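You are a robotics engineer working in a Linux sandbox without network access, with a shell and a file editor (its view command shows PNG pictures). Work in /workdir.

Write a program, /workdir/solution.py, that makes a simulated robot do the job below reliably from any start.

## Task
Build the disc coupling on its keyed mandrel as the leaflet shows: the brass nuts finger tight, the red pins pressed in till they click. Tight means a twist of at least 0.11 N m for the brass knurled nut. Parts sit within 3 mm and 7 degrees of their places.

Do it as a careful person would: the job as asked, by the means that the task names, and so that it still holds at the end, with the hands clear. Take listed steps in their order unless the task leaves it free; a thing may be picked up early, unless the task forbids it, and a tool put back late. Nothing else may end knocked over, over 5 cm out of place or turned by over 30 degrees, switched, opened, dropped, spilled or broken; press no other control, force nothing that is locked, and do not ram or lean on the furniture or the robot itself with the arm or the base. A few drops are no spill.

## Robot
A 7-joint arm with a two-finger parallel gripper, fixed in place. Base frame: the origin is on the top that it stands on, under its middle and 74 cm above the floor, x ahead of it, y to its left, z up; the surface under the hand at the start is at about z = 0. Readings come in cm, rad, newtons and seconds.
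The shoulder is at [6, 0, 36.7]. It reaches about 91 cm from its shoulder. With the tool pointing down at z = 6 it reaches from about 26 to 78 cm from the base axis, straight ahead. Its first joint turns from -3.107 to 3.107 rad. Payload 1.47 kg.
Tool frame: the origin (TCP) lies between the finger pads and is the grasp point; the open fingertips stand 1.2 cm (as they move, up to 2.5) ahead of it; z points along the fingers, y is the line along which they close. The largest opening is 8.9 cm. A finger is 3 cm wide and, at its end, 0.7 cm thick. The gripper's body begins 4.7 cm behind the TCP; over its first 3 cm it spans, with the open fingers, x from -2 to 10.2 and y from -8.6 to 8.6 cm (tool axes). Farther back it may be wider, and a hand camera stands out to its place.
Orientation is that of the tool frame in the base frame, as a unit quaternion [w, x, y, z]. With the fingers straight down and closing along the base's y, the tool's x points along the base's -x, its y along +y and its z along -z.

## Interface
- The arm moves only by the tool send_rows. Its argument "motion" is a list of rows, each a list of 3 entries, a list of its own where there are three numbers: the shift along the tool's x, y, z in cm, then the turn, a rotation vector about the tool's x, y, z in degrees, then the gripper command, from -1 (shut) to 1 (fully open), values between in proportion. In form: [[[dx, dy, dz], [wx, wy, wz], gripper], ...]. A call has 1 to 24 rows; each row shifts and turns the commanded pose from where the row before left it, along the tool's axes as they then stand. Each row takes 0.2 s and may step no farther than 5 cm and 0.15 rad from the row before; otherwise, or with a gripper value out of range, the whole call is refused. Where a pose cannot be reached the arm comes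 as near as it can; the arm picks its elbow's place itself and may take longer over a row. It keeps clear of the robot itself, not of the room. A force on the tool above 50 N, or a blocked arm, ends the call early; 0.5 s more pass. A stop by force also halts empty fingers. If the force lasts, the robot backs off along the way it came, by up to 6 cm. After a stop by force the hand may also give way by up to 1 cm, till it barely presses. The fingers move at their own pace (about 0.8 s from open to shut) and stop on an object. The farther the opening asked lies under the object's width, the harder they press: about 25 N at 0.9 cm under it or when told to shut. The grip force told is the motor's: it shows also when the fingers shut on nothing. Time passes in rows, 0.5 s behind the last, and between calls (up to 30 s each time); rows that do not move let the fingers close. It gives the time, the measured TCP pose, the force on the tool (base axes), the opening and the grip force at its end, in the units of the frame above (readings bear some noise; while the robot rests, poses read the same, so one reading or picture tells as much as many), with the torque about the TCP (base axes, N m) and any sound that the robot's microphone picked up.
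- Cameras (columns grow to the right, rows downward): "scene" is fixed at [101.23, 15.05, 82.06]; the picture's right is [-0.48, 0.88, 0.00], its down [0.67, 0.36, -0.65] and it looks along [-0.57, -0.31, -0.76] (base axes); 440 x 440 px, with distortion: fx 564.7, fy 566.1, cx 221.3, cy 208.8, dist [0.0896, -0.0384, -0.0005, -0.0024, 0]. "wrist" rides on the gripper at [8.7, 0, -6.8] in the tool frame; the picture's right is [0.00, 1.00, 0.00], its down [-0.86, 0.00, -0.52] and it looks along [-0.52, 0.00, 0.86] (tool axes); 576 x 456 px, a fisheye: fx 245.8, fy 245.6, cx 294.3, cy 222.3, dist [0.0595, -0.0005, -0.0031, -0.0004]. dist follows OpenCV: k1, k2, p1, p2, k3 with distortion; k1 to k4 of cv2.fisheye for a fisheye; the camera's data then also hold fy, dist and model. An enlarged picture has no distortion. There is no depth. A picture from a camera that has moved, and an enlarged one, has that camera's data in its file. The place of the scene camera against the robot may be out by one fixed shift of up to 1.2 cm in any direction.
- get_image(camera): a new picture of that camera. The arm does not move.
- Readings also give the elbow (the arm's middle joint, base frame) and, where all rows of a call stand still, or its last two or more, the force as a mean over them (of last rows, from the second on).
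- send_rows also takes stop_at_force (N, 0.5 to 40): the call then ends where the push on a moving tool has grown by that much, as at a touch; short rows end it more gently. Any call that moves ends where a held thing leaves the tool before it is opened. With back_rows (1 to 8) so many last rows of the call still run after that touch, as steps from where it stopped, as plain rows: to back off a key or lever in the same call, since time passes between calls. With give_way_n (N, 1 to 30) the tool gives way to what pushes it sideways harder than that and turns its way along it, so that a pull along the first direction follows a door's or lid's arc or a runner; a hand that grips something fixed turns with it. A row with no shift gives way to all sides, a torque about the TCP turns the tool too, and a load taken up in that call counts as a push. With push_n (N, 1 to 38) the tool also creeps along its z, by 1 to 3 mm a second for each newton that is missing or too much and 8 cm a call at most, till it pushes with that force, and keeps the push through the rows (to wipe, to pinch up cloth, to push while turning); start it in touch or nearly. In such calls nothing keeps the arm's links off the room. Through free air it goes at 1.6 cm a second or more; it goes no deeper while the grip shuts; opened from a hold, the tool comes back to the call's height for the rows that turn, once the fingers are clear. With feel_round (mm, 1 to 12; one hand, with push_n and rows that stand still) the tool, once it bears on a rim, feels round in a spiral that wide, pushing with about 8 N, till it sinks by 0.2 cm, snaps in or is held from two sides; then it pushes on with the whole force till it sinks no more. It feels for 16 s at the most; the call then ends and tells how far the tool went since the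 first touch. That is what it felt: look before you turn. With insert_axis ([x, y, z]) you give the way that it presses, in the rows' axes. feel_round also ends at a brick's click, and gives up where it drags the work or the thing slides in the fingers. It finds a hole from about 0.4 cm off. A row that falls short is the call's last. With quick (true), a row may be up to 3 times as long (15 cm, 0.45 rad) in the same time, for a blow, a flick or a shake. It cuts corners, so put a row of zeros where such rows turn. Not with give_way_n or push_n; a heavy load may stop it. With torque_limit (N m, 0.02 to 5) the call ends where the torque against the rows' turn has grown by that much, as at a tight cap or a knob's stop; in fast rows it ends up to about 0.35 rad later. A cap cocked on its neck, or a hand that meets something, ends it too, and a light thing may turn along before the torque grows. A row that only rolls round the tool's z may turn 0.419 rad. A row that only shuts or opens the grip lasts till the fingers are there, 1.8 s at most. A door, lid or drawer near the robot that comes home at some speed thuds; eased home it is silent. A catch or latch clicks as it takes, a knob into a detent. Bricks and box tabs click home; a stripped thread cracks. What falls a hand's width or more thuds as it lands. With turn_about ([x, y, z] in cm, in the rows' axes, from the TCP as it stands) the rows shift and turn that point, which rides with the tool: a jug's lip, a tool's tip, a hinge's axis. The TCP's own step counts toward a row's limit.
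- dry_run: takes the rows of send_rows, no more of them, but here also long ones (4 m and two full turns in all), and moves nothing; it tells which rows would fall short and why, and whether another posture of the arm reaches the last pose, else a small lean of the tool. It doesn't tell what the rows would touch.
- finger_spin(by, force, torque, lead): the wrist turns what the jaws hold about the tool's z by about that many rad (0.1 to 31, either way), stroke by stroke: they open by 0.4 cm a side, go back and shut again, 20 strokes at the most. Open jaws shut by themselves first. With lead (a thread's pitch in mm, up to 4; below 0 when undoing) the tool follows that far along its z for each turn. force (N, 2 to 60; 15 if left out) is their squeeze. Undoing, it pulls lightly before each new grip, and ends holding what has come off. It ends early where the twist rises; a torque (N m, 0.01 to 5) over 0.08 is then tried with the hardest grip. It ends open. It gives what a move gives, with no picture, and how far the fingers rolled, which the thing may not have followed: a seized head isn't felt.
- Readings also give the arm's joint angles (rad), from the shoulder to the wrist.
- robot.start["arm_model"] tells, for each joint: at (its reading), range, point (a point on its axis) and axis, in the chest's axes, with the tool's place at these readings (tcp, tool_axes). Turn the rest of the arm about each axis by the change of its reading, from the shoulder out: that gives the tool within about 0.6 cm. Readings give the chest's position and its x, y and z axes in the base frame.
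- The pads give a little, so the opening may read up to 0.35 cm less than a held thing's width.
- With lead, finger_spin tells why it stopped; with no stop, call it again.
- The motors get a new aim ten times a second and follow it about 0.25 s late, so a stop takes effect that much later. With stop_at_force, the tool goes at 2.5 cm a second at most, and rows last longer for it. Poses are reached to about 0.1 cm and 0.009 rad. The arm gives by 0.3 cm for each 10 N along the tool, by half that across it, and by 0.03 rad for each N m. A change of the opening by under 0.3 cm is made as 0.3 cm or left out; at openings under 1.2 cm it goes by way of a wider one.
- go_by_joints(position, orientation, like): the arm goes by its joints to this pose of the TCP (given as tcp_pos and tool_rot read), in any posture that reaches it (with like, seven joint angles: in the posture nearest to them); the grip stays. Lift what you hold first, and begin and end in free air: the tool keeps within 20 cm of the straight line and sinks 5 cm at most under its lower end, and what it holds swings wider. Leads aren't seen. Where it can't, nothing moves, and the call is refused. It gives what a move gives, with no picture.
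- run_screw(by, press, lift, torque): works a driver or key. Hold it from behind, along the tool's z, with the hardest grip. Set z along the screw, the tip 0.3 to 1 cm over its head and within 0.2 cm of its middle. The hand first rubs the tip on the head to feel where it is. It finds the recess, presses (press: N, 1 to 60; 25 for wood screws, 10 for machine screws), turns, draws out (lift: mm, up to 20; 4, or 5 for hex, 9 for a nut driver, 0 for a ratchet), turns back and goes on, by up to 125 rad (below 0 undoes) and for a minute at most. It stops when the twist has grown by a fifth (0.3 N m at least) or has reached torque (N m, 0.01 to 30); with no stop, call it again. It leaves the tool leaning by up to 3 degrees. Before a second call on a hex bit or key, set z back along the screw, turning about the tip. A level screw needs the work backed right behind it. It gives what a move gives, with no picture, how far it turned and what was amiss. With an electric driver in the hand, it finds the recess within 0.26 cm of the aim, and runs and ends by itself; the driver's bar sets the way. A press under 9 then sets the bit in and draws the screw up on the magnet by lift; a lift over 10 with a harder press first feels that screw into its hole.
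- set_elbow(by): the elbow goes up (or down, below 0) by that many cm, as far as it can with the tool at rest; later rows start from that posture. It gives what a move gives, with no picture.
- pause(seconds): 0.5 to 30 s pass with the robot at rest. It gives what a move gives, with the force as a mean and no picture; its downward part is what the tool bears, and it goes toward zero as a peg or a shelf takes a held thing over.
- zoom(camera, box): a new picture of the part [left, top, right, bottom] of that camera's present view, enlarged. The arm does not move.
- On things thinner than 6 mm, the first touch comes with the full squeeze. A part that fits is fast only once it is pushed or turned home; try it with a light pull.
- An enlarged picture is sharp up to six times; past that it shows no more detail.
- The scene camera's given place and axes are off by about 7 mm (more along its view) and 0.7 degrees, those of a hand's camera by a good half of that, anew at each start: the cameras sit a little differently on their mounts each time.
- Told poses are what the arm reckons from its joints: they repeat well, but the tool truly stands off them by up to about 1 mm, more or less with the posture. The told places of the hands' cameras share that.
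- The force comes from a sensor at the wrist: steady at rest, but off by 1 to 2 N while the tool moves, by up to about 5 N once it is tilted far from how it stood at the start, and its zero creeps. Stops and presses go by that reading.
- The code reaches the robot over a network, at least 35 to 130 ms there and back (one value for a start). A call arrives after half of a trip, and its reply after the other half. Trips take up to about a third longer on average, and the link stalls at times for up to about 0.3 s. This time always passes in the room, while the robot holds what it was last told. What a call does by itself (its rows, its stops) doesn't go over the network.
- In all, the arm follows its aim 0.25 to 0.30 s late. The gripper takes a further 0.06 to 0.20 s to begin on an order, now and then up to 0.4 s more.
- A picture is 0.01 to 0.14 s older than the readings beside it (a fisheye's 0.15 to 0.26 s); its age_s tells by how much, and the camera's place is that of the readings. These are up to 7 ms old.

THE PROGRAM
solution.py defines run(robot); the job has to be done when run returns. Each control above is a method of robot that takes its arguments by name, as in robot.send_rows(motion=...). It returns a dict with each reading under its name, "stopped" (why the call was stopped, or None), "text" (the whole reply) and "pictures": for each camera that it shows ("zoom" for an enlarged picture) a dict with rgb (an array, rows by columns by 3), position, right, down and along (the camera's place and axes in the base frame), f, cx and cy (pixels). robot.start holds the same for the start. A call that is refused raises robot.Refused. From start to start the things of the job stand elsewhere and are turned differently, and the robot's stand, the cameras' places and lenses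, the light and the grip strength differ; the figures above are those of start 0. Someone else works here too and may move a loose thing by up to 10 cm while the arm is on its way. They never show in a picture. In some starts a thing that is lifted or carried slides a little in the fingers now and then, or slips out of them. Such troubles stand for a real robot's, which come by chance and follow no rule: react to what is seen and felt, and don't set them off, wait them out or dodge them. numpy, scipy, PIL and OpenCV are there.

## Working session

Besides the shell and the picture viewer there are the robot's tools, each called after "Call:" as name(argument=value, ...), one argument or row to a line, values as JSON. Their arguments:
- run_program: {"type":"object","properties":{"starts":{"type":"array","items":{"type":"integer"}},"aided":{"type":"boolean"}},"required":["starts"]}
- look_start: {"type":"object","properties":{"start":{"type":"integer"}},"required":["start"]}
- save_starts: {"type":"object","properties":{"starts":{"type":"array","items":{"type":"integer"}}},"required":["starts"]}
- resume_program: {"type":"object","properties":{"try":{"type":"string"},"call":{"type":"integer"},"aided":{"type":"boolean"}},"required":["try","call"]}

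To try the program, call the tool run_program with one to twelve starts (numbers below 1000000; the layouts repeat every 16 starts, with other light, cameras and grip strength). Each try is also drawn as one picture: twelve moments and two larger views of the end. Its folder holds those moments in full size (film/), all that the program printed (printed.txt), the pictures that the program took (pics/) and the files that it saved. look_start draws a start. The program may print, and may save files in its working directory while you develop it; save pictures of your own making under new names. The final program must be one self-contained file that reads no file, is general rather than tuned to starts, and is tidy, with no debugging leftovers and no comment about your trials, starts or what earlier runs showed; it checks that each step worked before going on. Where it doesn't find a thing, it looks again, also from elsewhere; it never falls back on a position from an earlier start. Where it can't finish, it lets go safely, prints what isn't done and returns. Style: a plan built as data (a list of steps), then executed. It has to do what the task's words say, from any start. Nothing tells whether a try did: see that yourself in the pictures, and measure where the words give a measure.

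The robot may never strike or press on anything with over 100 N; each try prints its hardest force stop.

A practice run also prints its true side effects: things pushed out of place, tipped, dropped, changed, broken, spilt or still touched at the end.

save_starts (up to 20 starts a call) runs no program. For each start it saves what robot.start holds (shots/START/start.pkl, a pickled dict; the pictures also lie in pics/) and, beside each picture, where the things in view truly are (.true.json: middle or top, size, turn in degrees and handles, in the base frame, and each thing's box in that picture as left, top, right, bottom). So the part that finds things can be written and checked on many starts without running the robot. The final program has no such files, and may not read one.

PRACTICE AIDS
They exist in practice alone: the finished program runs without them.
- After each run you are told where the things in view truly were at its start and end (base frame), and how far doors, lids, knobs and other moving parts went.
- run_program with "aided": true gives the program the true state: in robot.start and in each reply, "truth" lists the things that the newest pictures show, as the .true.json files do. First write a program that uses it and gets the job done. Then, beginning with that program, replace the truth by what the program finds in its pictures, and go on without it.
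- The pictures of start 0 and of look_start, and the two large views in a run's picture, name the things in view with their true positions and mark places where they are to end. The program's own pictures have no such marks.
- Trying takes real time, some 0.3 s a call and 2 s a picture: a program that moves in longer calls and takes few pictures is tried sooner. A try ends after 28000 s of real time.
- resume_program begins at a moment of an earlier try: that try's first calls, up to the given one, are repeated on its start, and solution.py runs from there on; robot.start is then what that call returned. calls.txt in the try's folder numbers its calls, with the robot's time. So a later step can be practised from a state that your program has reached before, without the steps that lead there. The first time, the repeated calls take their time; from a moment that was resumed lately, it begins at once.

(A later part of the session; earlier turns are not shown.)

Call:
run_program(
  starts=[3016,3017,3018,3019,3020,3021,3022,3023],
)

```text
start 3016: the program ran to its end; ended at 1297 s after 579 calls; force stops 0; side effects: none; picture: runs/043_start3016/film.png
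truly, at the start (base frame, cm): studded hub middle [57.2, -12.8, 2.5], turned 134.0 degrees; bushed flex ring middle [52.6, -40.5, 0.7], turned -123.0 degrees; drilled hub middle [27.3, -15.6, 1.4], turned 41.0 degrees; spacer bush middle [39.4, -25.9, 0.5], turned 102.0 degrees; spacer bush middle [33.1, -11.8, 0.5], turned 46.0 degrees; spacer bush middle [46.0, 3.3, 0.5], turned 179.0 degrees; brass knurled nut middle [34.9, -27.7, 0.8], turned -55.0 degrees; red drive pin middle [36.4, 2.8, 0.7], turned -100.0 degrees; brass knurled nut middle [52.3, -24.8, 0.8], turned 179.0 degrees; red drive pin middle [40.8, -13.0, 1.2], turned -141.0 degrees; brass knurled nut middle [40.9, -1.2, 0.8], turned -150.0 degrees; red drive pin middle [20.4, -7.3, 0.7], turned 107.0 degrees; leaflet middle [24.6, -38.7, 13.3], turned 130.0 degrees; nut block middle [59.2, -27.8, 0.5], turned 135.0 degrees; cylinder barrel middle [66.6, -35.2, 3.2], turned 135.0 degrees
truly, at the end (base frame, cm): studded hub middle [43.3, -9.7, 3.5], turned 134.0 degrees; bushed flex ring middle [44.0, -9.0, 5.4], turned -105.0 degrees; drilled hub middle [44.7, -8.3, 7.5], turned 135.0 degrees; brass knurled nut middle [47.7, -10.0, 5.9], turned -86.0 degrees; red drive pin middle [46.7, -6.3, 6.6], turned 27.0 degrees; brass knurled nut middle [43.1, -5.3, 5.9], turned 151.0 degrees; red drive pin middle [44.9, -12.7, 6.6], turned 1.0 degrees; brass knurled nut middle [41.3, -11.7, 5.9], turned -88.0 degrees; red drive pin middle [40.3, -8.0, 6.6], turned 131.0 degrees; pin block middle [25.2, 6.2, 1.2], turned 135.0 degrees; nut block middle [59.2, -27.8, 0.5], turned 135.0 degrees; leaflet middle [24.6, -38.7, 13.3], turned 130.0 degrees; cylinder barrel middle [66.6, -35.2, 3.2], turned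 135.0 degrees

start 3017: the program ran to its end; ended at 1240 s after 584 calls; force stops 0; side effects: none; picture: runs/043_start3017/film.png
truly, at the start (base frame, cm): studded hub middle [65.4, -7.9, 2.5], turned 74.0 degrees; bushed flex ring middle [45.3, -27.9, 0.7], turned -145.0 degrees; drilled hub middle [33.4, 1.0, 1.4], turned 134.0 degrees; spacer bush middle [33.0, 10.0, 0.5], turned 42.0 degrees; spacer bush middle [40.3, 6.5, 0.5], turned 95.0 degrees; spacer bush middle [25.4, -6.2, 0.5], turned -31.0 degrees; brass knurled nut middle [38.6, -21.6, 0.8], turned -152.0 degrees; red drive pin middle [32.4, -17.4, 0.7], turned 81.0 degrees; brass knurled nut middle [56.5, -46.0, 0.8], turned -6.0 degrees; red drive pin middle [47.4, -7.1, 0.7], turned -105.0 degrees; brass knurled nut middle [53.5, -6.3, 0.8], turned 122.0 degrees; red drive pin middle [21.0, 15.9, 0.7], turned -118.0 degrees; pin block middle [21.7, 2.6, 1.2], turned 135.0 degrees
truly, at the end (base frame, cm): studded hub middle [39.8, -13.3, 3.5], turned 135.0 degrees; bushed flex ring middle [40.4, -12.5, 5.4], turned -105.0 degrees; drilled hub middle [41.1, -11.9, 7.5], turned 135.0 degrees; brass knurled nut middle [39.5, -8.9, 5.9], turned -127.0 degrees; red drive pin middle [36.8, -11.6, 6.6], turned -139.0 degrees; brass knurled nut middle [44.1, -13.6, 5.9], turned 54.0 degrees; red drive pin middle [43.1, -9.9, 6.6], turned 17.0 degrees; brass knurled nut middle [37.8, -15.3, 5.9], turned 136.0 degrees; red drive pin middle [41.4, -16.2, 6.6], turned -62.0 degrees; pin block middle [21.7, 2.6, 1.2], turned 135.0 degrees; nut block middle [55.7, -31.3, 0.5], turned 135.0 degrees; leaflet middle [17.0, -40.3, 13.3], turned 139.0 degrees; cylinder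 barrel middle [63.1, -38.7, 3.2], turned 135.0 degrees
truly, parts that move: teal mailer left inner wall turns from 90 (shut) to 0 (open) degrees: 0 at the start, 0 to 0 on the way, 0 at the end; teal mailer left outer wall turns from 90 (shut) to 0 (open) degrees: -0 at the start, -0 to -0 on the way, -0 at the end
fit the flex ring: the fingers did not close on the flex ring

start 3018: the program ran to its end; ended at 1273 s after 570 calls; force stops 0; side effects: none; picture: runs/043_start3018/film.png
truly, at the start (base frame, cm): studded hub middle [52.9, 1.1, 2.5], turned -161.0 degrees; bushed flex ring middle [48.9, -23.8, 0.7], turned 153.0 degrees; drilled hub middle [34.4, -3.8, 1.4], turned 151.0 degrees; spacer bush middle [44.0, -31.3, 0.5], turned -82.0 degrees; spacer bush middle [50.0, -12.6, 0.5], turned -22.0 degrees; spacer bush middle [31.1, -12.7, 0.5], turned 16.0 degrees; brass knurled nut middle [43.3, -18.0, 0.8], turned 36.0 degrees; red drive pin middle [20.9, -6.9, 0.7], turned -119.0 degrees; brass knurled nut middle [36.6, -15.0, 0.8], turned 76.0 degrees; red drive pin middle [35.5, -26.5, 0.7], turned 81.0 degrees; brass knurled nut middle [70.9, -31.0, 0.8], turned 104.0 degrees; red drive pin middle [23.7, -20.4, 0.7], turned -29.0 degrees; leaflet middle [20.6, -37.2, 13.3], turned 130.0 degrees
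truly, at the end (base frame, cm): studded hub middle [43.3, -9.7, 3.5], turned 135.0 degrees; bushed flex ring middle [44.0, -9.0, 5.4], turned 135.0 degrees; drilled hub middle [44.6, -8.3, 7.5], turned 135.0 degrees; brass knurled nut middle [47.7, -10.0, 5.9], turned 109.0 degrees; red drive pin middle [44.9, -12.7, 6.6], turned -19.0 degrees; brass knurled nut middle [43.0, -5.3, 5.9], turned 20.0 degrees; red drive pin middle [46.6, -6.4, 6.6], turned 48.0 degrees; brass knurled nut middle [41.3, -11.7, 5.9], turned -135.0 degrees; red drive pin middle [40.3, -8.1, 6.6], turned 116.0 degrees; pin block middle [25.2, 6.2, 1.2], turned 135.0 degrees; nut block middle [59.2, -27.8, 0.5], turned 135.0 degrees; leaflet middle [20.6, -37.2, 13.3], turned 130.0 degrees; cylinder barrel middle [66.6, -35.2, 3.2], turned 135.0 degrees

start 3019: the program ran to its end; ended at 1311 s after 592 calls; force stops 0; side effects: none; picture: runs/043_start3019/film.png
truly, at the start (base frame, cm): studded hub middle [51.6, -23.3, 2.5], turned -141.0 degrees; bushed flex ring middle [55.5, -51.8, 0.7], turned -52.0 degrees; drilled hub middle [23.1, -23.0, 1.4], turned 125.0 degrees; spacer bush middle [28.2, -29.8, 0.5], turned -6.0 degrees; spacer bush middle [12.6, -15.6, 0.5], turned 164.0 degrees; spacer bush middle [40.7, -30.1, 0.5], turned -40.0 degrees; brass knurled nut middle [32.1, -25.6, 0.8], turned 159.0 degrees; red drive pin middle [36.9, -36.8, 0.7], turned -136.0 degrees; brass knurled nut middle [53.1, -14.2, 0.8], turned -152.0 degrees; red drive pin middle [33.1, -11.1, 0.7], turned -78.0 degrees; brass knurled nut middle [45.7, -40.3, 0.8], turned -121.0 degrees; red drive pin middle [18.1, 2.5, 0.7], turned -16.0 degrees; leaflet middle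 [22.5, -50.2, 13.3], turned 130.0 degrees; pin block middle [21.7, -4.4, 1.2], turned 135.0 degrees
truly, at the end (base frame, cm): studded hub middle [39.8, -20.3, 3.5], turned 135.0 degrees; bushed flex ring middle [40.4, -19.7, 5.4], turned -105.0 degrees; drilled hub middle [41.1, -19.0, 7.5], turned 135.0 degrees; brass knurled nut middle [39.5, -16.0, 5.9], turned 81.0 degrees; red drive pin middle [41.4, -23.4, 6.6], turned -37.0 degrees; brass knurled nut middle [44.1, -20.6, 5.9], turned -168.0 degrees; red drive pin middle [43.1, -17.0, 6.6], turned 17.0 degrees; brass knurled nut middle [37.7, -22.3, 5.9], turned -78.0 degrees; red drive pin middle [36.8, -18.7, 6.6], turned -159.0 degrees; pin block middle [21.7, -4.4, 1.2], turned 135.0 degrees; nut block middle [55.7, -38.4, 0.5], turned 135.0 degrees; leaflet middle [22.5, -50.2, 13.3], turned 130.0 degrees; cylinder barrel middle [63.1, -45.8, 3.2], turned 135.0 degrees

start 3020: the program ran to its end; ended at 1169 s after 552 calls; force stops 0; side effects: none; picture: runs/043_start3020/film.png
truly, at the start (base frame, cm): studded hub middle [54.3, 13.6, 2.5], turned -115.0 degrees; bushed flex ring middle [57.4, -1.7, 0.7], turned -43.0 degrees; drilled hub middle [30.1, 17.5, 1.4], turned 172.0 degrees; spacer bush middle [24.8, -1.0, 0.5], turned -110.0 degrees; spacer bush middle [31.2, -1.1, 0.5], turned 50.0 degrees; spacer bush middle [26.1, 8.8, 0.5], turned -42.0 degrees; brass knurled nut middle [46.1, 5.6, 0.8], turned 77.0 degrees; red drive pin middle [18.4, 23.2, 0.7], turned -148.0 degrees; brass knurled nut middle [56.6, 30.2, 0.8], turned -104.0 degrees; red drive pin middle [27.2, -6.6, 0.7], turned -159.0 degrees; brass knurled nut middle [36.4, 4.9, 0.8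], turned -160.0 degrees; red drive pin middle [39.8, 24.8, 0.7], turned 58.0 degrees; leaflet middle [50.2, -21.7, 13.3], turned -175.0 degrees
truly, at the end (base frame, cm): studded hub middle [42.5, 13.7, 3.5], turned -180.0 degrees; bushed flex ring middle [42.5, 14.7, 5.4], turned -60.0 degrees; drilled hub middle [42.5, 15.6, 7.5], turned -180.0 degrees; spacer bush middle [39.2, 16.6, 4.3], turned -123.0 degrees; brass knurled nut middle [39.2, 16.5, 5.9], turned 60.0 degrees; red drive pin middle [45.8, 12.8, 6.6], turned -13.0 degrees; brass knurled nut middle [42.5, 10.9, 5.9], turned -76.0 degrees; red drive pin middle [42.5, 18.5, 6.6], turned 63.0 degrees; brass knurled nut middle [45.8, 16.6, 5.9], turned -157.0 degrees; red drive pin middle [39.2, 12.8, 6.6], turned -134.0 degrees; pin block middle [18.5, 12.2, 1.2], turned 180.0 degrees; nut block middle [66.5, 12.2, 0.5], turned -180.0 degrees; leaflet middle [50.2, -21.7, 13.3], turned -175.0 degrees; cylinder barrel middle [77.0, 12.2, 3.2], turned -180.0 degrees

start 3021: the program ran to its end; ended at 1978 s after 944 calls; force stops 1, the hardest at 50 N; side effects: none; picture: runs/043_start3021/film.png
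truly, at the start (base frame, cm): studded hub middle [43.3, -30.4, 2.5], turned 70.0 degrees; bushed flex ring middle [48.9, -12.6, 0.7], turned 66.0 degrees; drilled hub middle [31.1, -9.9, 1.4], turned 124.0 degrees; spacer bush middle [31.7, -29.0, 0.5], turned 77.0 degrees; spacer bush middle [27.9, -18.9, 0.5], turned -105.0 degrees; spacer bush middle [22.9, -17.6, 0.5], turned -84.0 degrees; brass knurled nut middle [33.9, -34.5, 0.8], turned 6.0 degrees; red drive pin middle [14.7, -20.6, 0.7], turned 97.0 degrees; brass knurled nut middle [61.2, -22.5, 0.8], turned -110.0 degrees; red drive pin middle [23.5, -27.3, 0.7], turned -60.0 degrees; brass knurled nut middle [47.6, -51.4, 0.8], turned 23.0 degrees; red drive pin middle [32.5, -18.0, 0.7], turned 160.0 degrees; leaflet middle [17.8, -42.0, 13.3], turned 135.0 degrees; pin block middle [18.2, -8.0, 1.2], turned 135.0 degrees
truly, at the end (base frame, cm): studded hub middle [36.2, -23.8, 3.5], turned 130.0 degrees; bushed flex ring middle [37.0, -23.1, 5.4], turned 10.0 degrees; drilled hub middle [31.1, -9.9, 1.4], turned 124.0 degrees; spacer bush middle [40.6, -24.4, 4.3], turned -3.0 degrees; spacer bush middle [34.1, -25.6, 4.3], turned -50.0 degrees; spacer bush middle [36.3, -19.4, 4.3], turned -88.0 degrees; brass knurled nut middle [40.5, -24.4, 5.9], turned 33.0 degrees; red drive pin middle [14.7, -20.6, 0.7], turned 97.0 degrees; brass knurled nut middle [34.0, -25.6, 5.9], turned -89.0 degrees; red drive pin middle [23.5, -27.3, 0.7], turned -60.0 degrees; brass knurled nut middle [36.5, -21.2, 5.8], turned 106.0 degrees; red drive pin middle [55.3, -30.0, 0.7], turned 160.0 degrees; leaflet middle [17.8, -42.0, 13.3], turned 135.0 degrees; pin block middle [18.2, -8.0, 1.2], turned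 135.0 degrees; nut block middle [52.1, -41.9, 0.5], turned 135.0 degrees; cylinder barrel middle [59.6, -49.3, 3.2], turned 135.0 degrees
start brass nut 3: the brass nut is not in its place
start brass nut 3: no brass nut is to be seen
start brass nut 3: no brass nut is to be seen
start brass nut 3: no brass nut is to be seen
start brass nut 3: no brass nut is to be seen
start brass nut 3: no brass nut is to be seen
start brass nut 3: no brass nut is to be seen
start brass nut 3: no brass nut is to be seen
start brass nut 3: no brass nut is to be seen
Not done: start brass nut 3, tighten brass nut 3, fit the drilled hub, insert red pin 1, press red pin 1, insert red pin 2, press red pin 2, insert red pin 3, press red pin 3, centre the coupling on the key

start 3022: the program ran to its end; ended at 1586 s after 831 calls; force stops 0; side effects: none; picture: runs/043_start3022/film.png
truly, at the start (base frame, cm): studded hub middle [31.9, -40.0, 2.5], turned -159.0 degrees; bushed flex ring middle [46.8, -55.9, 0.7], turned 57.0 degrees; drilled hub middle [29.7, -17.5, 1.4], turned 125.0 degrees; spacer bush middle [51.5, -33.7, 0.5], turned 171.0 degrees; spacer bush middle [45.8, -43.3, 0.5], turned -26.0 degrees; spacer bush middle [17.9, -29.9, 0.5], turned 142.0 degrees; brass knurled nut middle [47.9, -37.9, 0.8], turned -150.0 degrees; red drive pin middle [33.0, -28.6, 0.7], turned 32.0 degrees; brass knurled nut middle [44.9, -36.0, 0.8], turned 147.0 degrees; red drive pin middle [47.1, -30.9, 0.7], turned -129.0 degrees; brass knurled nut middle [46.2, -19.6, 0.8], turned 45.0 degrees; red drive pin middle [44.4, -23.5, 1.2], turned 37.0 degrees; pin block middle [21.7, -11.5, 1.2], turned 135.0 degrees
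truly, at the end (base frame, cm): studded hub middle [39.8, -27.4, 3.5], turned 134.0 degrees; bushed flex ring middle [40.5, -26.7, 5.4], turned 135.0 degrees; drilled hub middle [41.2, -26.1, 7.5], turned 135.0 degrees; spacer bush middle [44.2, -27.8, 4.3], turned 111.0 degrees; brass knurled nut middle [44.1, -27.8, 5.9], turned -150.0 degrees; red drive pin middle [41.5, -30.4, 6.6], turned -58.0 degrees; brass knurled nut middle [37.8, -29.4, 5.9], turned 56.0 degrees; red drive pin middle [36.8, -25.7, 6.6], turned -157.0 degrees; brass knurled nut middle [39.5, -23.1, 5.9], turned -62.0 degrees; red drive pin middle [43.2, -24.1, 6.6], turned -14.0 degrees; pin block middle [21.7, -11.5, 1.2], turned 135.0 degrees; nut block middle [55.7, -45.4, 0.5], turned 135.0 degrees; leaflet middle [11.5, -46.0, 13.3], turned 138.0 degrees; cylinder barrel middle [63.1, -52.9, 3.2], turned 135.0 degrees
make room round the mandrel: the fingers did not close on the red pin
make room round the mandrel: the fingers did not close on the red pin
fit the studded hub: the studded hub sits askew in the fingers
fit the studded hub: the studded hub sits askew in the fingers
fit spacer bush 2: the spacer bush has slipped out of the fingers
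fit the drilled hub: the drilled hub has slipped out of the fingers

start 3023: the program ran to its end; ended at 1321 s after 655 calls; force stops 0; side effects: none; picture: runs/043_start3023/film.png
truly, at the start (base frame, cm): studded hub middle [16.6, -34.7, 2.5], turned -165.0 degrees; bushed flex ring middle [34.2, -38.0, 0.7], turned 81.0 degrees; drilled hub middle [10.0, -56.1, 1.4], turned 2.0 degrees; spacer bush middle [22.2, -64.2, 0.5], turned -101.0 degrees; spacer bush middle [27.8, -59.3, 0.5], turned 56.0 degrees; spacer bush middle [25.8, -47.7, 0.5], turned -12.0 degrees; brass knurled nut middle [25.6, -40.0, 0.8], turned 15.0 degrees; red drive pin middle [38.0, -65.3, 0.7], turned 93.0 degrees; brass knurled nut middle [9.8, -23.6, 0.8], turned 157.0 degrees; red drive pin middle [29.8, -48.3, 0.7], turned 126.0 degrees; brass knurled nut middle [1.9, -27.5, 0.8], turned -130.0 degrees; red drive pin middle [18.8, -52.8, 1.3], turned -96.0 degrees; nut block middle [22.8, -23.5, 0.5], turned -90.0 degrees; pin block middle [22.8, -71.5, 1.2], turned -90.0 degrees; leaflet middle [55.8, -46.7, 13.3], turned -85.0 degrees; cylinder barrel middle [22.8, -13.0, 3.2], turned -90.0 degrees
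truly, at the end (base frame, cm): studded hub middle [21.3, -47.5, 3.5], turned -91.0 degrees; bushed flex ring middle [20.3, -47.5, 5.4], turned 28.0 degrees; drilled hub middle [19.3, -47.5, 7.5], turned -91.0 degrees; spacer bush middle [18.3, -50.7, 4.3], turned -163.0 degrees; spacer bush middle [24.2, -47.6, 4.3], turned -43.0 degrees; brass knurled nut middle [24.1, -47.6, 5.9], turned 70.0 degrees; red drive pin middle [22.1, -50.8, 6.6], turned -65.0 degrees; brass knurled nut middle [18.5, -44.2, 5.9], turned 138.0 degrees; red drive pin middle [22.3, -44.2, 6.6], turned 36.0 degrees; brass knurled nut middle [18.3, -50.8, 5.9], turned -147.0 degrees; red drive pin middle [16.5, -47.4, 6.6], turned -108.0 degrees; pin block middle [22.8, -71.5, 1.2], turned -90.0 degrees; nut block middle [22.8, -23.5, 0.5], turned -90.0 degrees; leaflet middle [55.8, -46.7, 13.3], turned -85.0 degrees; cylinder barrel middle [22.8, -13.0, 3.2], turned -90.0 degrees
make room round the mandrel: the spacer bush is not where it was
```

```bash
cd /workdir && ls runs/043_start3021 && ls runs/043_start3021/pics | wc -l && grep -n -iE "stop" runs/043_start3021/calls.txt | grep -iv "stop_at_force" | head -20; grep -n "finger_spin" runs/043_start3021/calls.txt | cut -c1-260
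```

```text
calls.txt
film
film.png
pics
printed.txt
solution.py
600
239:239 348.5 s finger_spin
251:251 409.8 s finger_spin
253:253 460.2 s finger_spin
255:255 503.9 s finger_spin
283:283 553.7 s finger_spin
296:296 608.7 s finger_spin
298:298 656.7 s finger_spin
300:300 710.6 s finger_spin
330:330 756.2 s finger_spin
```

View /workdir/runs/043_start3021/film.png

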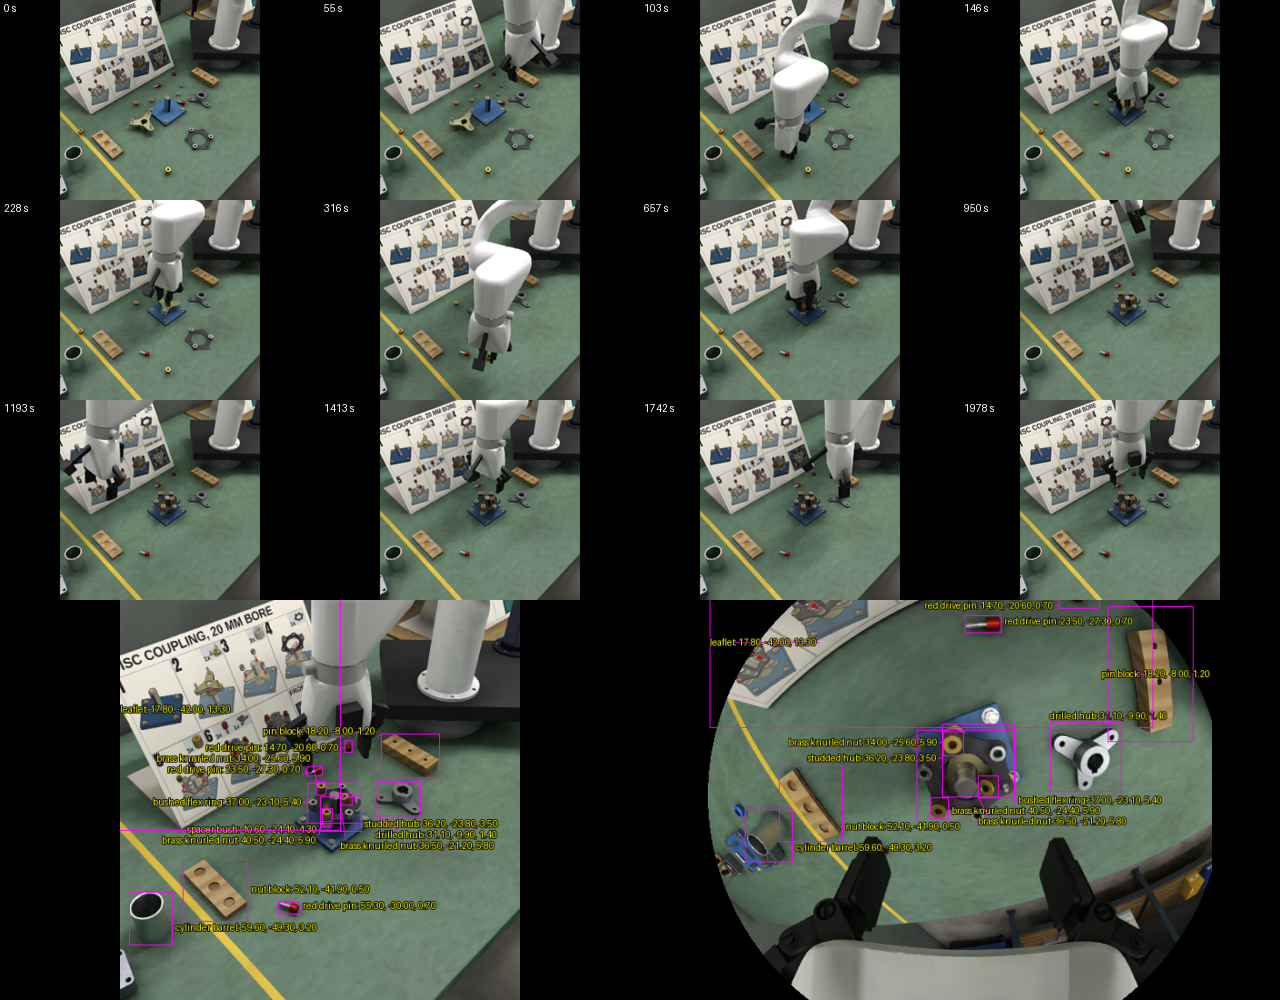

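```bash
cd /workdir && grep -nE "^(class|def) |^    def " solution.py | sed -n 95,260p; ls dev dev/src_v7 2>/dev/null; cat dev/mk.sh; cat dev/strip.py
```

```text
762:    def command(self, name, **arguments):
768:    def rows(self, start, target, step):
777:    def still(self, count):
780:    def glide(self, target, step=2.0, **options):
795:    def can_glide(self, target):
799:    def swing(self, posture):
816:    def jaws(self, opening):
820:    def meets_twist(self, torque):
832:    def settle(self):
835:    def hand(self):
838:    def picture(self):
842:    def close_up(self, points, margin=0.5):
876:class Grid:
879:    def __init__(self, centre, half, cell):
883:    def points(self, z):
887:    def place(self, row, column):
890:    def index(self, points):
895:    def stencil(self, half):
899:    def grow(self, mask, by):
906:    def peaks(self, score, floor, apart, count):
915:def mean_over(image, stencil):
920:def plate_guesses(shots):
944:def bench_tint(shots, plate):
952:def patches(mask, area):
959:def bare_bench(shot, tint, known):
969:def carve(grid, shots, tint, plate, known):
977:    def free(points):
1009:def from_above(grid, shots, z, values, channels=2):
1025:def colours(shot, pixels):
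1029:def outline_guesses(grid, shots, shape, z, yaws, count):
1047:class Part:
1050:    def __init__(self, kind, pose, slot=None):
1054:    def overturned(self):
1058:    def shape(self):
1062:    def body(self):
1066:    def middle(self):
1071:    def tilt(self):
1077:    def heading(self):
1082:    def points(self):
1085:    def covers(self, place, margin=0.4):
1091:def joined(parts):
1093:    def placed(outline, back):
1107:def resting(kind, place, heading, tilt):
1114:def locate_loose(part, shots, others=(), reach=0.6, swivel=9 * DEG, count=4):
1127:def locate_leaning(part, shots, others):
1135:def locate_cocked(hub, shots, others):
1142:def identify(kind, place, shots, others=()):
1150:def headings_to_try(kind, tilt):
1155:def best_fit(guesses, shots, others):
1168:def newcomers(shots, earlier, vacated, plate, kind):
1185:def shank_heading(head, shots):
1196:def turn_to_keyway(pose, shots, others=()):
1203:def top_tint(part, shots, tint):
1210:def has_its_colour(part, shots, tint):
1225:def facing(shots, place):
1231:def find_pins(shots, plate, is_open):
1248:def rate_upright(kind, shots, plate, tint, is_open):
1268:def find_parts(shots, plate, tint, is_open):
1272:    def vacant(place):
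1291:class Bench:
1294:    def __init__(self, plate):
1302:    def parts(self):
1305:    def play(self, pose):
1309:    def guides(self, kind):
1314:    def seat(self, kind, slot, base=None):
1322:    def height_of(self, part):
1326:    def free_slots(self, kind, shoulder):
1333:    def is_next(self, kind):
1338:    def dropped_on(self, kind, slot, shot):
1350:    def is_home(self, part):
1356:    def take_stock(self, wide_shots, close_ups):
1368:    def lacking(self):
1373:    def likely_fallen(self, kind, shots):
1388:    def recognise(self, kind, spot, shots):
1396:    def bodies_near(self, pose, without=None):
1400:    def map_relief(self, shots):
1404:    def ground(self, place):
1410:    def is_off_the_wall(self, poses):
1414:    def is_bolt(self, place):
1418:    def is_open(self, place):
1423:class Obstacles:
1426:    def __init__(self, bench, parts, grid):
1434:    def headroom(self, points, margin):
1442:class Planner:
1448:    def __init__(self, model, bench, parts):
1452:    def near(self, place):
1455:    def tightness(self, pose, openings):
1466:    def arm_is_clear(self, joints):
1476:    def rank(self, poses, openings, costs):
1495:    def shortfall(self, poses, cloud, extra=0.0):
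1502:    def way_is_clear(self, first, last, cloud):
1507:    def postures_above(self, joints):
1515:    def routes(self, first, last, cloud):
1526:    def crowding(self, part, pose):
1535:    def can_run_in(self, hold):
1549:    def free_places(self, near):
1578:def entrance(hold):
1583:def pinch(point, floor, width, heading, tilt=0.0, offset=0.0, cost=0.0, fit_to_place=True,
1597:def grasps(part, north):
1611:def upright_grasps(kind, north):
1626:def inverted_ring_grasps():
1634:def standing_grasps(part, north):
1650:def flank_grasps(hub):
1662:def lying_grasps(part):
1686:def span_between_pads(grasp, points):
1693:def skew_grasps(part, north):
1709:def low_grasps(part, north):
1730:def pushes(part, north):
1743:def push_stroke(part, pose):
1764:def release_height(part):
1769:def seat(kind, slot, base):
1775:def like_turns(kind):
1782:def nominal_seat(kind, slot, plate):
1794:class Missing(Setback):
1798:class Scout:
1801:    def __init__(self, robot):
1806:    def planner(self, without=(), extra=()):
1810:    def riders(self):
1815:    def rise(self, extra=0.0):
1825:    def travel(self, pose, joints):
1837:    def go_to_any(self, choices):
1848:    def visit(self, poses, costs):
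1855:    def overlook(self, place, height=SURVEY_HEIGHT):
1867:    def sides(self, place):
1875:    def vantages(self, place):
1885:    def plate_candidates(self):
1891:    def find_mandrel(self):
1903:    def scan(self, views):
1921:    def survey(self):
1933:    def inspect(self, guess):
1944:    def seek(self, kind, shots, least):
1955:    def finds_on_stack(self, kind):
1970:    def look_again(self):
1984:    def pinpoint(self, part):
2002:    def check_grip(self):
2008:    def check_load(self):
2025:    def sight(self, parts):
2032:    def fit_stack(self, parts, shots):
2048:    def sighting(self, part, lean):
2065:    def is_seated(self, part, allowance, lean=0.0):
2086:class Unreachable(Setback):
2090:class Handler(Scout):
2093:    def __init__(self, robot):
2097:    def distrust(self, hold):
2102:    def options(self, part, planner, to_place=False, ways=grasps):
2112:    def descend(self, target, force=4):
2117:    def reach_for(self, part, ways, index, joints):
2142:    def pick(self, part, index, joints, ways=grasps):
2157:    def let_go(self):
2161:    def parking(self, planner):
2184:    def set_down(self):
2205:    def dangle(self):
2214:    def stand_up(self):
2242:    def relocate(self, part):
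2255:    def sweep(self, part):
2265:    def free_up(self, part):
2274:    def make_room(self):
2287:    def deliveries(self, part, slot, held, width, planner):
2296:    def holds_to_fit(self, part, slot):
2308:    def fetch(self, kind):
2338:class Builder(Handler):
2341:    def aim(self, kind, slot):
2359:    def insert(self, kind, slot):
2379:    def spin(self, angle):
2387:    def put_on(self, kind):
2406:    def place(self, kind, number):
dev:
bench0.pkl
bench1.pkl
bench10.pkl
bench11.pkl
bench12.pkl
bench13.pkl
bench14.pkl
bench15.pkl
bench2.pkl
bench3.pkl
bench4.pkl
bench5.pkl
bench6.pkl
bench7.pkl
bench8.pkl
bench9.pkl
cal.pkl
core.py
e1.py
e2.py
e3.py
e4.py
ed.py
final_v5.py
final_v6.py
final_v7.py
fm.py
harness.py
k1.py
k10.py
k11.py
k12.py
k13.py
k14.py
k15.py
k16.py
k17.py
k18.py
k19.py
k2.py
k20.py
k21.py
k22.py
k23.py
k24.py
k25.py
k26.py
k27.py
k28.py
k29.py
k3.py
k30.py
k31.py
k32.py
k33.py
k34.py
k35.py
k36.py
k37.py
k38.py
k39.py
k4.py
k40.py
k41.py
k42.py
k43.py
k44.py
k45.py
k46.py
k47.py
k48.py
k49.py
k5.py
k50.py
k51.py
k52.py
k53.py
k54.py
k6.py
k7.py
k8.py
k9.py
kin0.py
lg.py
lib0.py
load.py
m1.py
m2.py
meas.py
mk.sh
mock.py
n1.py
n2.py
n3.py
n4.py
p1.py
p2.py
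p3.py
prof
replay.py
src_v1
strip.py
t1.py
t10.py
t11.py
t12.py
t13.py
t14.py
t15.py
t16.py
t2.py
t3.py
t4.py
t5.py
t6.py
t7.py
t8.py
t9.py
#!/bin/sh
cd /workdir && cat src/[a-z]_*.py dev/harness.py $1 > solution.py && python -c "import solution" && rm -rf __pycache__
"""Builds the final, self-contained solution.py from src/ without the trace calls."""
import ast, glob, sys
src = ''.join(open(f).read() for f in sorted(glob.glob('/workdir/src/[a-z]_*.py')))
drop = set()
for node in ast.walk(ast.parse(src)):
    if isinstance(node, ast.Expr) and isinstance(node.value, ast.Call) and getattr(node.value.func, 'id', '') == 'trace':
        drop |= set(range(node.lineno, node.end_lineno + 1))
out = ''.join(l for k, l in enumerate(src.splitlines(True), 1) if k not in drop)
ast.parse(out); assert 'trace' not in out
open(sys.argv[1] if len(sys.argv) > 1 else '/workdir/solution.py', 'w').write(out)
for k, l in enumerate(out.splitlines(), 1):
    if len(l) > 100: print('long', k, len(l), l.strip()[:60])
print(len(out.splitlines()), 'lines')
```

```bash
cd /workdir && sed -n 300,350p runs/043_start3021/calls.txt | cut -c1-200; cat runs/043_start3021/printed.txt | head -20; ls runs/043_start3021/pics | sed -n 130,220p | tr '\n' ' '
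```

```text
300 710.6 s finger_spin
301 711.4 s send_rows
302 712.8 s send_rows
303 713.8 s pause
304 713.9 s zoom
305 715.7 s send_rows
306 717.7 s go_by_joints
307 719.5 s go_by_joints
308 720.6 s pause
309 720.6 s zoom
310 721.7 s dry_run
311 724.5 s send_rows
312 725.3 s send_rows
313 726.5 s send_rows
314 727.9 s send_rows
315 729.7 s send_rows
316 730.7 s pause
317 733.2 s go_by_joints
318 735.4 s go_by_joints
319 736.5 s pause
320 737.6 s pause
321 737.6 s zoom
322 737.9 s zoom
323 740.3 s send_rows
324 741.3 s pause
325 741.4 s zoom
326 741.7 s zoom
327 743.5 s send_rows
328 744.5 s send_rows
329 746.5 s send_rows
330 756.2 s finger_spin
331 757.6 s send_rows
332 759.0 s send_rows
333 760.0 s pause
334 760.1 s zoom
335 762.9 s go_by_joints
336 764.9 s go_by_joints
337 766.2 s pause
338 766.3 s zoom
339 769.3 s go_by_joints
340 771.3 s go_by_joints
341 772.3 s pause
342 772.4 s zoom
343 775.8 s go_by_joints
344 778.1 s go_by_joints
345 780.5 s go_by_joints
346 781.5 s pause
347 781.7 s zoom
348 784.8 s go_by_joints
349 787.0 s go_by_joints
350 789.2 s go_by_joints
start brass nut 3: the brass nut is not in its place
start brass nut 3: no brass nut is to be seen
start brass nut 3: no brass nut is to be seen
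start brass nut 3: no brass nut is to be seen
start brass nut 3: no brass nut is to be seen
start brass nut 3: no brass nut is to be seen
start brass nut 3: no brass nut is to be seen
start brass nut 3: no brass nut is to be seen
start brass nut 3: no brass nut is to be seen
Not done: start brass nut 3, tighten brass nut 3, fit the drilled hub, insert red pin 1, press red pin 1, insert red pin 2, press red pin 2, insert red pin 3, press red pin 3, centre the coupling on the key
317_zoom.png 326_zoom.json 326_zoom.png 333_zoom.json 333_zoom.png 347_zoom.json 347_zoom.png 352_zoom.json 352_zoom.png 364_zoom.json 364_zoom.png 365_zoom.json 365_zoom.png 368_zoom.json 368_zoom.png 369_zoom.json 369_zoom.png 378_zoom.json 378_zoom.png 382_zoom.json 382_zoom.png 386_zoom.json 386_zoom.png 391_zoom.json 391_zoom.png 397_wrist.json 397_wrist.png 398_zoom.json 398_zoom.png 401_wrist.json 401_wrist.png 402_zoom.json 402_zoom.png 407_wrist.json 407_wrist.png 408_zoom.json 408_zoom.png 411_wrist.json 411_wrist.png 412_zoom.json 412_zoom.png 415_wrist.json 415_wrist.png 416_zoom.json 416_zoom.png 419_wrist.json 419_wrist.png 420_zoom.json 420_zoom.png 423_zoom.json 423_zoom.png 427_zoom.json 427_zoom.png 433_zoom.json 433_zoom.png 438_wrist.json 438_wrist.png 439_zoom.json 439_zoom.png 442_wrist.json 442_wrist.png 443_zoom.json 443_zoom.png 446_wrist.json 446_wrist.png 447_zoom.json 447_zoom.png 450_wrist.json 450_wrist.png 451_zoom.json 451_zoom.png 454_wrist.json 454_wrist.png 455_zoom.json 455_zoom.png 460_zoom.json 460_zoom.png 464_zoom.json 464_zoom.png 469_zoom.json 469_zoom.png 475_wrist.json 475_wrist.png 476_zoom.json 476_zoom.png 479_wrist.json 479_wrist.png 480_zoom.json 480_zoom.png 485_wrist.json 485_wrist.png 
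```

```bash
cd /workdir && sed -n 1794,2559p solution.py | cut -c1-110 | head -420
```

```text
class Missing(Setback):
    """A part is not where it was thought to be."""


class Scout:
    """Takes the hand about the bench and keeps track of what is where."""

    def __init__(self, robot):
        self.arm = Arm(robot)
        self.bench = Bench(levelled(self.arm.pose))  # a blank, till the mandrel is found
        self.load = self.hold = self.held = self.way_out = None

    def planner(self, without=(), extra=()):
        parts = [part for part in self.bench.parts if part not in without]
        return Planner(self.arm.model, self.bench, [*parts, *extra])

    def riders(self):
        """Points of the hand and of what it holds, in the tool frame."""
        load = [apply(self.held, self.load.shape.skin[::9])] if self.load else []
        return np.vstack([hand_cloud(self.arm.opening), *load])

    def rise(self, extra=0.0):
        """Backs out of a close spot, then goes straight up till the hand is clear of all things."""
        if self.way_out is not None:
            way_out, self.way_out = self.way_out, None
            self.arm.glide(way_out, step=0.5)
        poses = [self.arm.pose, *self.arm.model.forward(self.arm.joints[None])[0]]
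        height = self.planner().shortfall(poses, self.riders(), extra)
        if height > 0.3:
            self.arm.glide(raised(self.arm.pose, height), step=1.0)

    def travel(self, pose, joints):
        """Goes to the pose, or as far above it as is needed to stay clear of all things."""
        planner, cloud = self.planner(), self.riders()
        last = self.arm.model.follow(raised(pose, planner.shortfall(pose, cloud)), joints)
        for skipped in (0, 2, 4, 6) if last is not None else ():
            for route in islice(planner.routes(self.arm.joints, last, cloud), skipped, skipped + 1):
                with suppress(Refusal):
                    for posture in route:
                        self.arm.swing(posture)
                    return
        raise Refusal("there is no clear way for the arm")

    def go_to_any(self, choices):
        """Travels to the first of some (pose, joints) that the arm can get to."""
        choices = list(islice(choices, 5))
        for extra, (pose, joints) in product((0, 5), choices):
            with suppress(Refusal):
                self.rise(extra)
                self.travel(pose, joints)
                self.arm.settle()
                return pose
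        raise Refusal("the arm cannot get there")

    def visit(self, poses, costs):
        """Goes to the best of several viewpoints."""
        joints, strain = self.arm.model.solve(poses)
        folded = np.clip(joints[:, 3] - ELBOW_FOLDED, 0, None)
        order = np.argsort(strain + 10 * folded + costs)[:np.isfinite(strain).sum()]
        self.go_to_any((poses[k], joints[k]) for k in order if self.bench.is_off_the_wall(poses[k]))

    def overlook(self, place, height=SURVEY_HEIGHT):
        """Brings the camera over a place, or as near to that as the arm reaches."""
        shoulder = self.arm.model.shoulder[:2]
        away = place[:2] - shoulder
        bearing, poses, costs = np.arctan2(away[1], away[0]), [], []
        for reach, aside in product(np.arange(28, 82, 4), np.arange(-120, 121, 60) * DEG):
            pose = hand_down(bearing + aside, 25 * DEG)
            pose[:2, 3] = shoulder + polar(reach, bearing) - (pose @ self.arm.camera)[:2, 3]
            poses.append(raised(pose, height))
            costs.append(abs(reach - np.hypot(*away)) / 4 + 0.2 * abs(aside))
        self.visit(poses, costs)

    def sides(self, place):
        """Yields each time that the camera has come to another side of a place."""
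        away = place - self.arm.model.shoulder
        for heading in np.arctan2(away[1], away[0]) + np.array([0, THIRD, -THIRD]):
            with suppress(Refusal):
                self.visit([shift(*place[:2], 14) @ hand_down(heading)], [0])
                yield

    def vantages(self, place):
        """Yields each time that the camera has come to see a place on the bench from elsewhere."""
        if from_stand(place) > 2:
            yield self.overlook(place, INSPECTION_HEIGHT)
            yield from self.sides(place)
        else:
            poses = [frame(place) @ hand_down(heading, 60 * DEG) @ shift(z=-17)
                     for heading in HEADINGS]
            yield self.visit(poses, [-from_stand(pose[:3, 3]) for pose in poses])

    def plate_candidates(self):
        start = self.arm.robot.start
        yield from plate_guesses([Shot(picture, Mount()) for picture in start["pictures"].values()])
        for _ in self.sides(np.array(start["tcp_pos"])):
            yield from plate_guesses([self.arm.picture()])

    def find_mandrel(self):
        for guess in self.plate_candidates():
            self.bench = Bench(guess)
            self.overlook(guess[:3, 3])
            shot = self.arm.close_up(guess[:3, 3], 10)
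            fit = max((locate_plate(guess @ turn(z=yaw), shot, 3) for yaw in (0, np.pi / 2)),
                      key=lambda fit: fit.quality)
            if fit.quality > 0.5:
                self.bench = Bench(levelled(fit.pose))
                return shot
        raise Setback("the mandrel is nowhere to be seen")

    def scan(self, views):
        """Wide and enlarged pictures from over places that are given in the plate's frame.

        Places for which the arm would have to turn its back on the plate are left out.
        """
        mandrel, shoulder = self.bench.mandrel, self.arm.model.shoulder
        places, wide_shots, close_ups = apply(mandrel.pose, [(*view, 0) for view in views]), [], []
        for place in places[(places - shoulder)[:, :2] @ (mandrel.middle - shoulder)[:2] > 0]:
            with suppress(Refusal):
                self.overlook(place)
                if self.arm.opening < MAX_OPENING - 0.5:
                    self.arm.jaws(MAX_OPENING)
                wide_shots.append(self.arm.picture())
                close_ups.append(self.arm.close_up(place, 20))
        if not wide_shots:
            raise Setback("the bench could not be looked over")
        return wide_shots, close_ups

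    def survey(self):
        """Finds the mandrel and the parts, and calibrates the camera on the way."""
        shots = [self.find_mandrel()]
        mandrel, mount = self.bench.mandrel, self.arm.mount
        wide_shots, close_ups = self.scan(NEAR_VIEWS)
        shots += close_ups
        mandrel.pose = calibrate(mount, mandrel.pose, shots).pose
        self.bench.take_stock(wide_shots, close_ups)
        shots += [self.arm.close_up(mandrel.points[::50]) for _ in self.sides(mandrel.middle)]
        mandrel.pose = turn_to_key(calibrate(mount, mandrel.pose, shots).pose, shots)
        self.bench.depth = BEHIND_THE_PLATE

    def inspect(self, guess):
        """Yields (quality, part) for what lies there, from more sides while it stays in doubt."""
        spot, shots = self.bench.ground(guess.middle), []
        with suppress(Refusal):
            for _ in self.vantages(spot):
                shots = [self.arm.close_up(guess.points[::20], 1.5), *shots[:1]]
                quality, part = self.bench.recognise(guess.kind, spot, shots)
                yield quality, part
                if quality < 0.45:
                    return

    def seek(self, kind, shots, least):
        """Has a close look at the likeliest places of a fallen part, and notes the best find."""
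        best = None
        for quality, part in chain(*map(self.inspect, self.bench.likely_fallen(kind, shots)[:3])):
            if quality > least:
                least, best = quality, part
            if quality > 0.75:
                break
        if best:
            self.bench.loose.append(best)

    def finds_on_stack(self, kind):
        """Whether a part has dropped onto its guide; unless it is home, it is to be taken anew."""
        bench = self.bench
        highest = Part(kind, raised(bench.seat(kind, 0), JOINTS[kind].entry))
        for _ in self.sides(bench.mandrel.middle):
            shot = self.sight([*bench.guides(kind), highest])
            for slot in bench.free_slots(kind, self.arm.model.shoulder):
                quality, part = bench.dropped_on(kind, slot, shot)
                if quality > 0.6:
                    home = bench.is_home(part)
                    part.pose = bench.seat(kind, slot) if home else part.pose
                    (bench.built if home else bench.loose).append(part)
                    return True
        return False

    def look_again(self):
        """Surveys the loose parts anew; farther out too, unless all of them show clearly."""
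        wide_shots, close_ups = [], []
        for views, least in ((NEAR_VIEWS, 0.62), (FAR_VIEWS, 0.45)):
            for gathered, more in zip((wide_shots, close_ups), self.scan(views)):
                gathered += more
            self.bench.take_stock(wide_shots, close_ups)
            for kind in self.bench.lacking().elements():
                if not (self.bench.is_next(kind) and self.finds_on_stack(kind)):
                    self.seek(kind, close_ups, least)
                self.bench.map_relief(wide_shots + close_ups)
            if not self.bench.lacking():
                return

    def pinpoint(self, part):
        """Locates a loose part closely from where the hand is; it may rest another way up."""
        shot = self.arm.close_up(part.points[::20], 1.0)
        others = self.bench.bodies_near(part.pose, part)
        fit = locate_loose(part, [shot], others)
        if part.kind == "brass nut" or fit.quality < 0.7:
            if part.slot is None:
                other = identify(part.kind, self.bench.ground(part.middle), [shot], others)
            else:
                other = locate(part.body, [shot], dict.fromkeys(range(3), (0.4, 0.1)),
                               [0.15, 0.15, 0.15, 0.05, 0.05, 0.1], others)
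            fit = other if other.quality > fit.quality + 0.05 else fit
        if fit.quality < 0.4:
            self.bench.loose.remove(part)
            self.bench.mirages.append(part.pose)
            raise Missing(f"the {part.kind} is not where it was")
        part.pose = fit.pose

    def check_grip(self):
        self.arm.settle()
        if self.arm.opening < 0.3:
            kind, self.load = self.load.kind, None
            raise Missing(f"the {kind} has slipped out of the fingers")

    def check_load(self):
        """Measures how the held part sits in the fingers, and whether it has slid down."""
        self.check_grip()
        arm, part = self.arm, self.load
        body = Body(part.shape, arm.pose @ self.held)
        shot = arm.close_up(apply(body.pose, part.shape.skin[::20]), 0.8)
        as_taken, pivot = (arm.pose @ shift(z=2) @ turn(y=np.arctan2(-pose[2, 0], -pose[2, 2]))
                           for pose in (self.hold.pose, arm.pose))
        fit = locate(body, [shot], {0: (0.1, 0.1)}, [0.3, 0.05, 0.06, 0.01, 0.01, 0.05],
                     pivot=as_taken)
        slid = locate(body, [shot], {0: (0.1, 0.1), 2: (0.9, 0.1), 4: (24 * DEG, 3 * DEG)},
                      [0.06, 0.05, 0.6, 0.01, 0.2, 0.05], pivot=pivot)
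        fit = slid if slid.quality > fit.quality + 0.07 else fit
        if fit.quality < 0.45:
            raise Setback(f"the {part.kind} sits askew in the fingers")
        self.held = inverse(arm.pose) @ fit.pose

    def sight(self, parts):
        """An enlarged picture of parts of the stack, past what the hand holds."""
        shot = self.arm.close_up(np.vstack([part.points[::40] for part in parts]), 0.3)
        if self.load:
            shot.blockers.append(Body(self.load.shape, self.arm.pose @ self.held))
        return shot

    def fit_stack(self, parts, shots):
        """Where the first of some built parts seems to be, as the arm stands now.

        The key lets the parts swivel a little, which is noted.
        """
        body, mandrel = joined(parts), self.bench.mandrel
        others = [] if mandrel in parts else [mandrel.body]
        fit = locate(body, shots, {0: (0.15, 0.15), 1: (0.15, 0.15), 5: (10 * DEG, 2 * DEG)},
                     [0.15, 0.15, 0.07, 0.003, 0.003, 0.1], others)
        if fit.quality < 0.35:
            raise Setback(f"the {parts[0].kind} is not seen in its place")
        swivel = turn(z=yaw_of(fit.pose) - yaw_of(body.pose))
        for part in parts if others else ():
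            part.pose = mandrel.pose @ swivel @ inverse(mandrel.pose) @ part.pose
        return fit.pose

    def sighting(self, part, lean):
        """Whether a built part, leaning by up to `lean`, shows from here; its height is noted."""
        stack = self.bench.guides(part.kind)
        with suppress(Setback):
            shot = self.sight(stack)
            seen = self.fit_stack(stack, [shot]) @ inverse(stack[0].pose) @ part.pose
            across = 0.03 if part.kind in WAIST else 0.1
            fit = locate(Body(part.shape, seen), [shot],
                         {0: (0, 0.1), 2: (1.4, 0.07), 3: (lean, 4 * DEG), 4: (lean, 4 * DEG)},
                         [across, across, 1, 0.02 + lean / 2, 0.02 + lean / 2, 0.05],
                         self.bench.bodies_near(part.pose, part))
            rise = fit.pose[2, 3] - seen[2, 3]
            if fit.quality > 0.55 and self.bench.height_of(part) + rise > -0.4:
                part.pose = raised(part.pose, rise)
                return True
        return False

    def is_seated(self, part, allowance, lean=0.0):
        """Whether a built part stands no higher than that over its seat, as seen from any side."""
        self.rise()
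        self.arm.settle()
        seen = False
        for _ in chain([None], self.sides(self.bench.mandrel.middle)):
            if self.sighting(part, lean):
                seen = True
                if self.bench.height_of(part) < allowance:
                    return True
        if not seen:
            self.bench.built.remove(part)
            raise Missing(f"the {part.kind} is not in its place")
        return False


# ---------------------------------------------------------------- handling parts

BACKED_OFF = shift(z=-6)


class Unreachable(Setback):
    """A grasp is beyond the arm; another may do."""


class Handler(Scout):
    """Picks parts up and sets them down."""

    def __init__(self, robot):
        super().__init__(robot)
        self.failed = []

    def distrust(self, hold):
        """A cost for the likeness of a grasp to those that have failed."""
        return sum(1.5 + 2.5 * (hold.pose[:3, 0] @ pose[:3, 0] > 0.85) for pose in self.failed
                   if gap(hold.pose, pose) < 1.5 and lean_between(hold.pose, pose) < 5 * DEG)

    def options(self, part, planner, to_place=False, ways=grasps):
        """Yields (cost, index, grasp, joints) for the usable grasps of a part, the best first."""
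        holds = ways(part, yaw_of(self.bench.mandrel.pose))
        costs = [hold.cost + self.distrust(hold)
                 if (hold.fit_to_place or not to_place) and planner.can_run_in(hold) else np.inf
                 for hold in holds]
        openings = [(hold.width, hold.opening) for hold in holds]
        for index, cost, joints in planner.rank(list(map(entrance, holds)), openings, costs):
            yield cost, index, holds[index], joints

    def descend(self, target, force=4):
        """Goes down to the pose, pausing short of it; tells whether nothing stopped the hand."""
        return all(self.arm.glide(raised(target, height), step=0.5, stop_at_force=force)
                   for height in (0.5, 0) if self.arm.pose[2, 3] > target[2, 3] + height + 0.1)

    def reach_for(self, part, ways, index, joints):
        """Takes the hand down to one of the grasps that `ways` gives, as the part truly lies."""
        arm, north, tilt = self.arm, yaw_of(self.bench.mandrel.pose), part.tilt
        planned = ways(part, north)[index]
        self.failed.append(planned.pose)
        self.rise()
        arm.jaws(planned.opening)
        try:
            self.go_to_any([(entrance(planned), joints)])
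        except Refusal:
            raise Unreachable(f"the hand cannot get over the {part.kind} that way") from None
        self.pinpoint(part)
        hold = ways(part, north)[index] if part.tilt == tilt else None
        if not hold or hold.pose[:3, 1] @ planned.pose[:3, 1] < np.cos(15 * DEG):
            raise Unreachable(f"the {part.kind} rests otherwise than it seemed")
        if not arm.can_glide(hold.pose):
            raise Unreachable(f"the hand cannot get down to the {part.kind} that way")
        unhindered = self.descend(entrance(hold))
        if unhindered and hold.run_in:
            self.way_out = entrance(hold)
            unhindered = arm.glide(hold.pose, step=0.4, stop_at_force=4)
        if not unhindered and arm.pose[2, 3] > hold.pose[2, 3] + 0.2:
            raise Missing(f"the hand met something on its way to the {part.kind}")
        return hold

    def pick(self, part, index, joints, ways=grasps):
        arm, hold = self.arm, self.reach_for(part, ways, index, joints)
        arm.jaws(0)
        self.bench.loose.remove(part)
        if not -0.4 - hold.play < arm.opening - hold.width < 0.2:
            arm.jaws(hold.opening)
            raise Missing(f"the fingers did not close on the {part.kind}")
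        self.failed.pop()
        self.load, self.hold, self.held = part, hold, inverse(arm.pose) @ part.pose
        self.held[1, 3], part.slot = (inverse(hold.pose) @ part.pose)[1, 3], None
        if not hold.run_in:
            arm.glide(raised(arm.pose, 1.2), step=0.3)
        self.rise()
        self.check_grip()

    def let_go(self):
        self.load = None
        self.arm.jaws(self.hold.width + 0.6)

    def parking(self, planner):
        """Yields (pose, joints) to set the held part down at, such that it is easy to take."""
        part, width = self.load, self.hold.width
        tool = frame(rotation=self.hold.pose[:3, :3]) @ turn(y=self.hold.tip)
        middle = apply(tool @ self.held, (0, 0, WAIST.get(part.kind, 0)))
        fingers, rest = zip(*(hand_points(round(opening, 1)) for opening in (width, width + 0.6)))
        lowest = min(apply(tool, np.vstack([self.riders(), *fingers]))[:, 2].min(),
                     apply(tool, rest[0])[:, 2].min() - 0.6)
        tool = shift(*-middle[:2], 0.1 - lowest) @ tool
        moves = planner.free_places(self.arm.pose[:3, 3])
        costs = np.arange(len(moves)) / 60
        if part.tilt in (LYING, PROPPED):
            again = pinch((0, 0, 0.7), 0.15, 1.4, part.heading, 55 * DEG, -1.1).pose
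            usable = planner.rank(moves @ again, [(1.4, 2.3)] * len(moves), costs)
            costs = np.full(len(moves), np.inf)
            for index, cost, _ in islice(usable, 30):
                costs[index] = cost
        if self.hold.tip:
            costs = costs + planner.model.solve(moves @ tool @ BACKED_OFF)[1]
        openings = [(width, width + 0.6)] * len(moves)
        for index, _, joints in planner.rank(moves @ tool, openings, costs):
            yield moves[index] @ tool, joints

    def set_down(self):
        """Stands or lays the held part on a free spot of the bench, or else where it was."""
        if self.load.overturned and self.load.kind in FLANGES:
            return self.stand_up()
        part, back = self.load, (self.hold.pose, self.arm.model.solve([self.hold.pose])[0][0])
        pose = self.go_to_any([*islice(self.parking(self.planner()), 4), back])
        self.descend(raised(pose, -0.15), force=3)
        self.check_grip()
        tilt, part.pose = LYING if part.tilt == PROPPED else part.tilt, self.arm.pose @ self.held
        if tilt and not self.hold.tip:
            part.pose = resting(part.kind, self.bench.ground(part.middle), part.heading, tilt).pose
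        elif not tilt:
            part.pose = raised(levelled(part.pose), self.bench.ground(part.middle)[2])
        self.let_go()
        self.bench.loose.append(part)
        if part.kind == "flex ring" and self.hold.tip:  # it topples towards the palm
            self.way_out = self.arm.pose @ BACKED_OFF
        self.rise()
        if self.hold.tip or part.overturned:
            raise Missing(f"the {part.kind} has been let go of and has to be found anew")

    def dangle(self):
        """Points the fingers down; the hub swivels between their tips and hangs straight."""
        arm, tips = self.arm, shift(z=tip_depth(self.hold.width))
        x, _, z = apply(inverse(tips) @ self.held, (0, 0, FLANGES[self.load.kind][1]))
        self.held = tips @ turn(y=-np.arctan2(x, z)) @ inverse(tips) @ self.held
        self.rise(extra=2)
        arm.glide(frame(arm.pose[:3, 3]) @ hand_down(yaw_of(arm.pose)), step=1.0)
        return apply(inverse(tips) @ self.held, self.load.shape.skin[::5])
```

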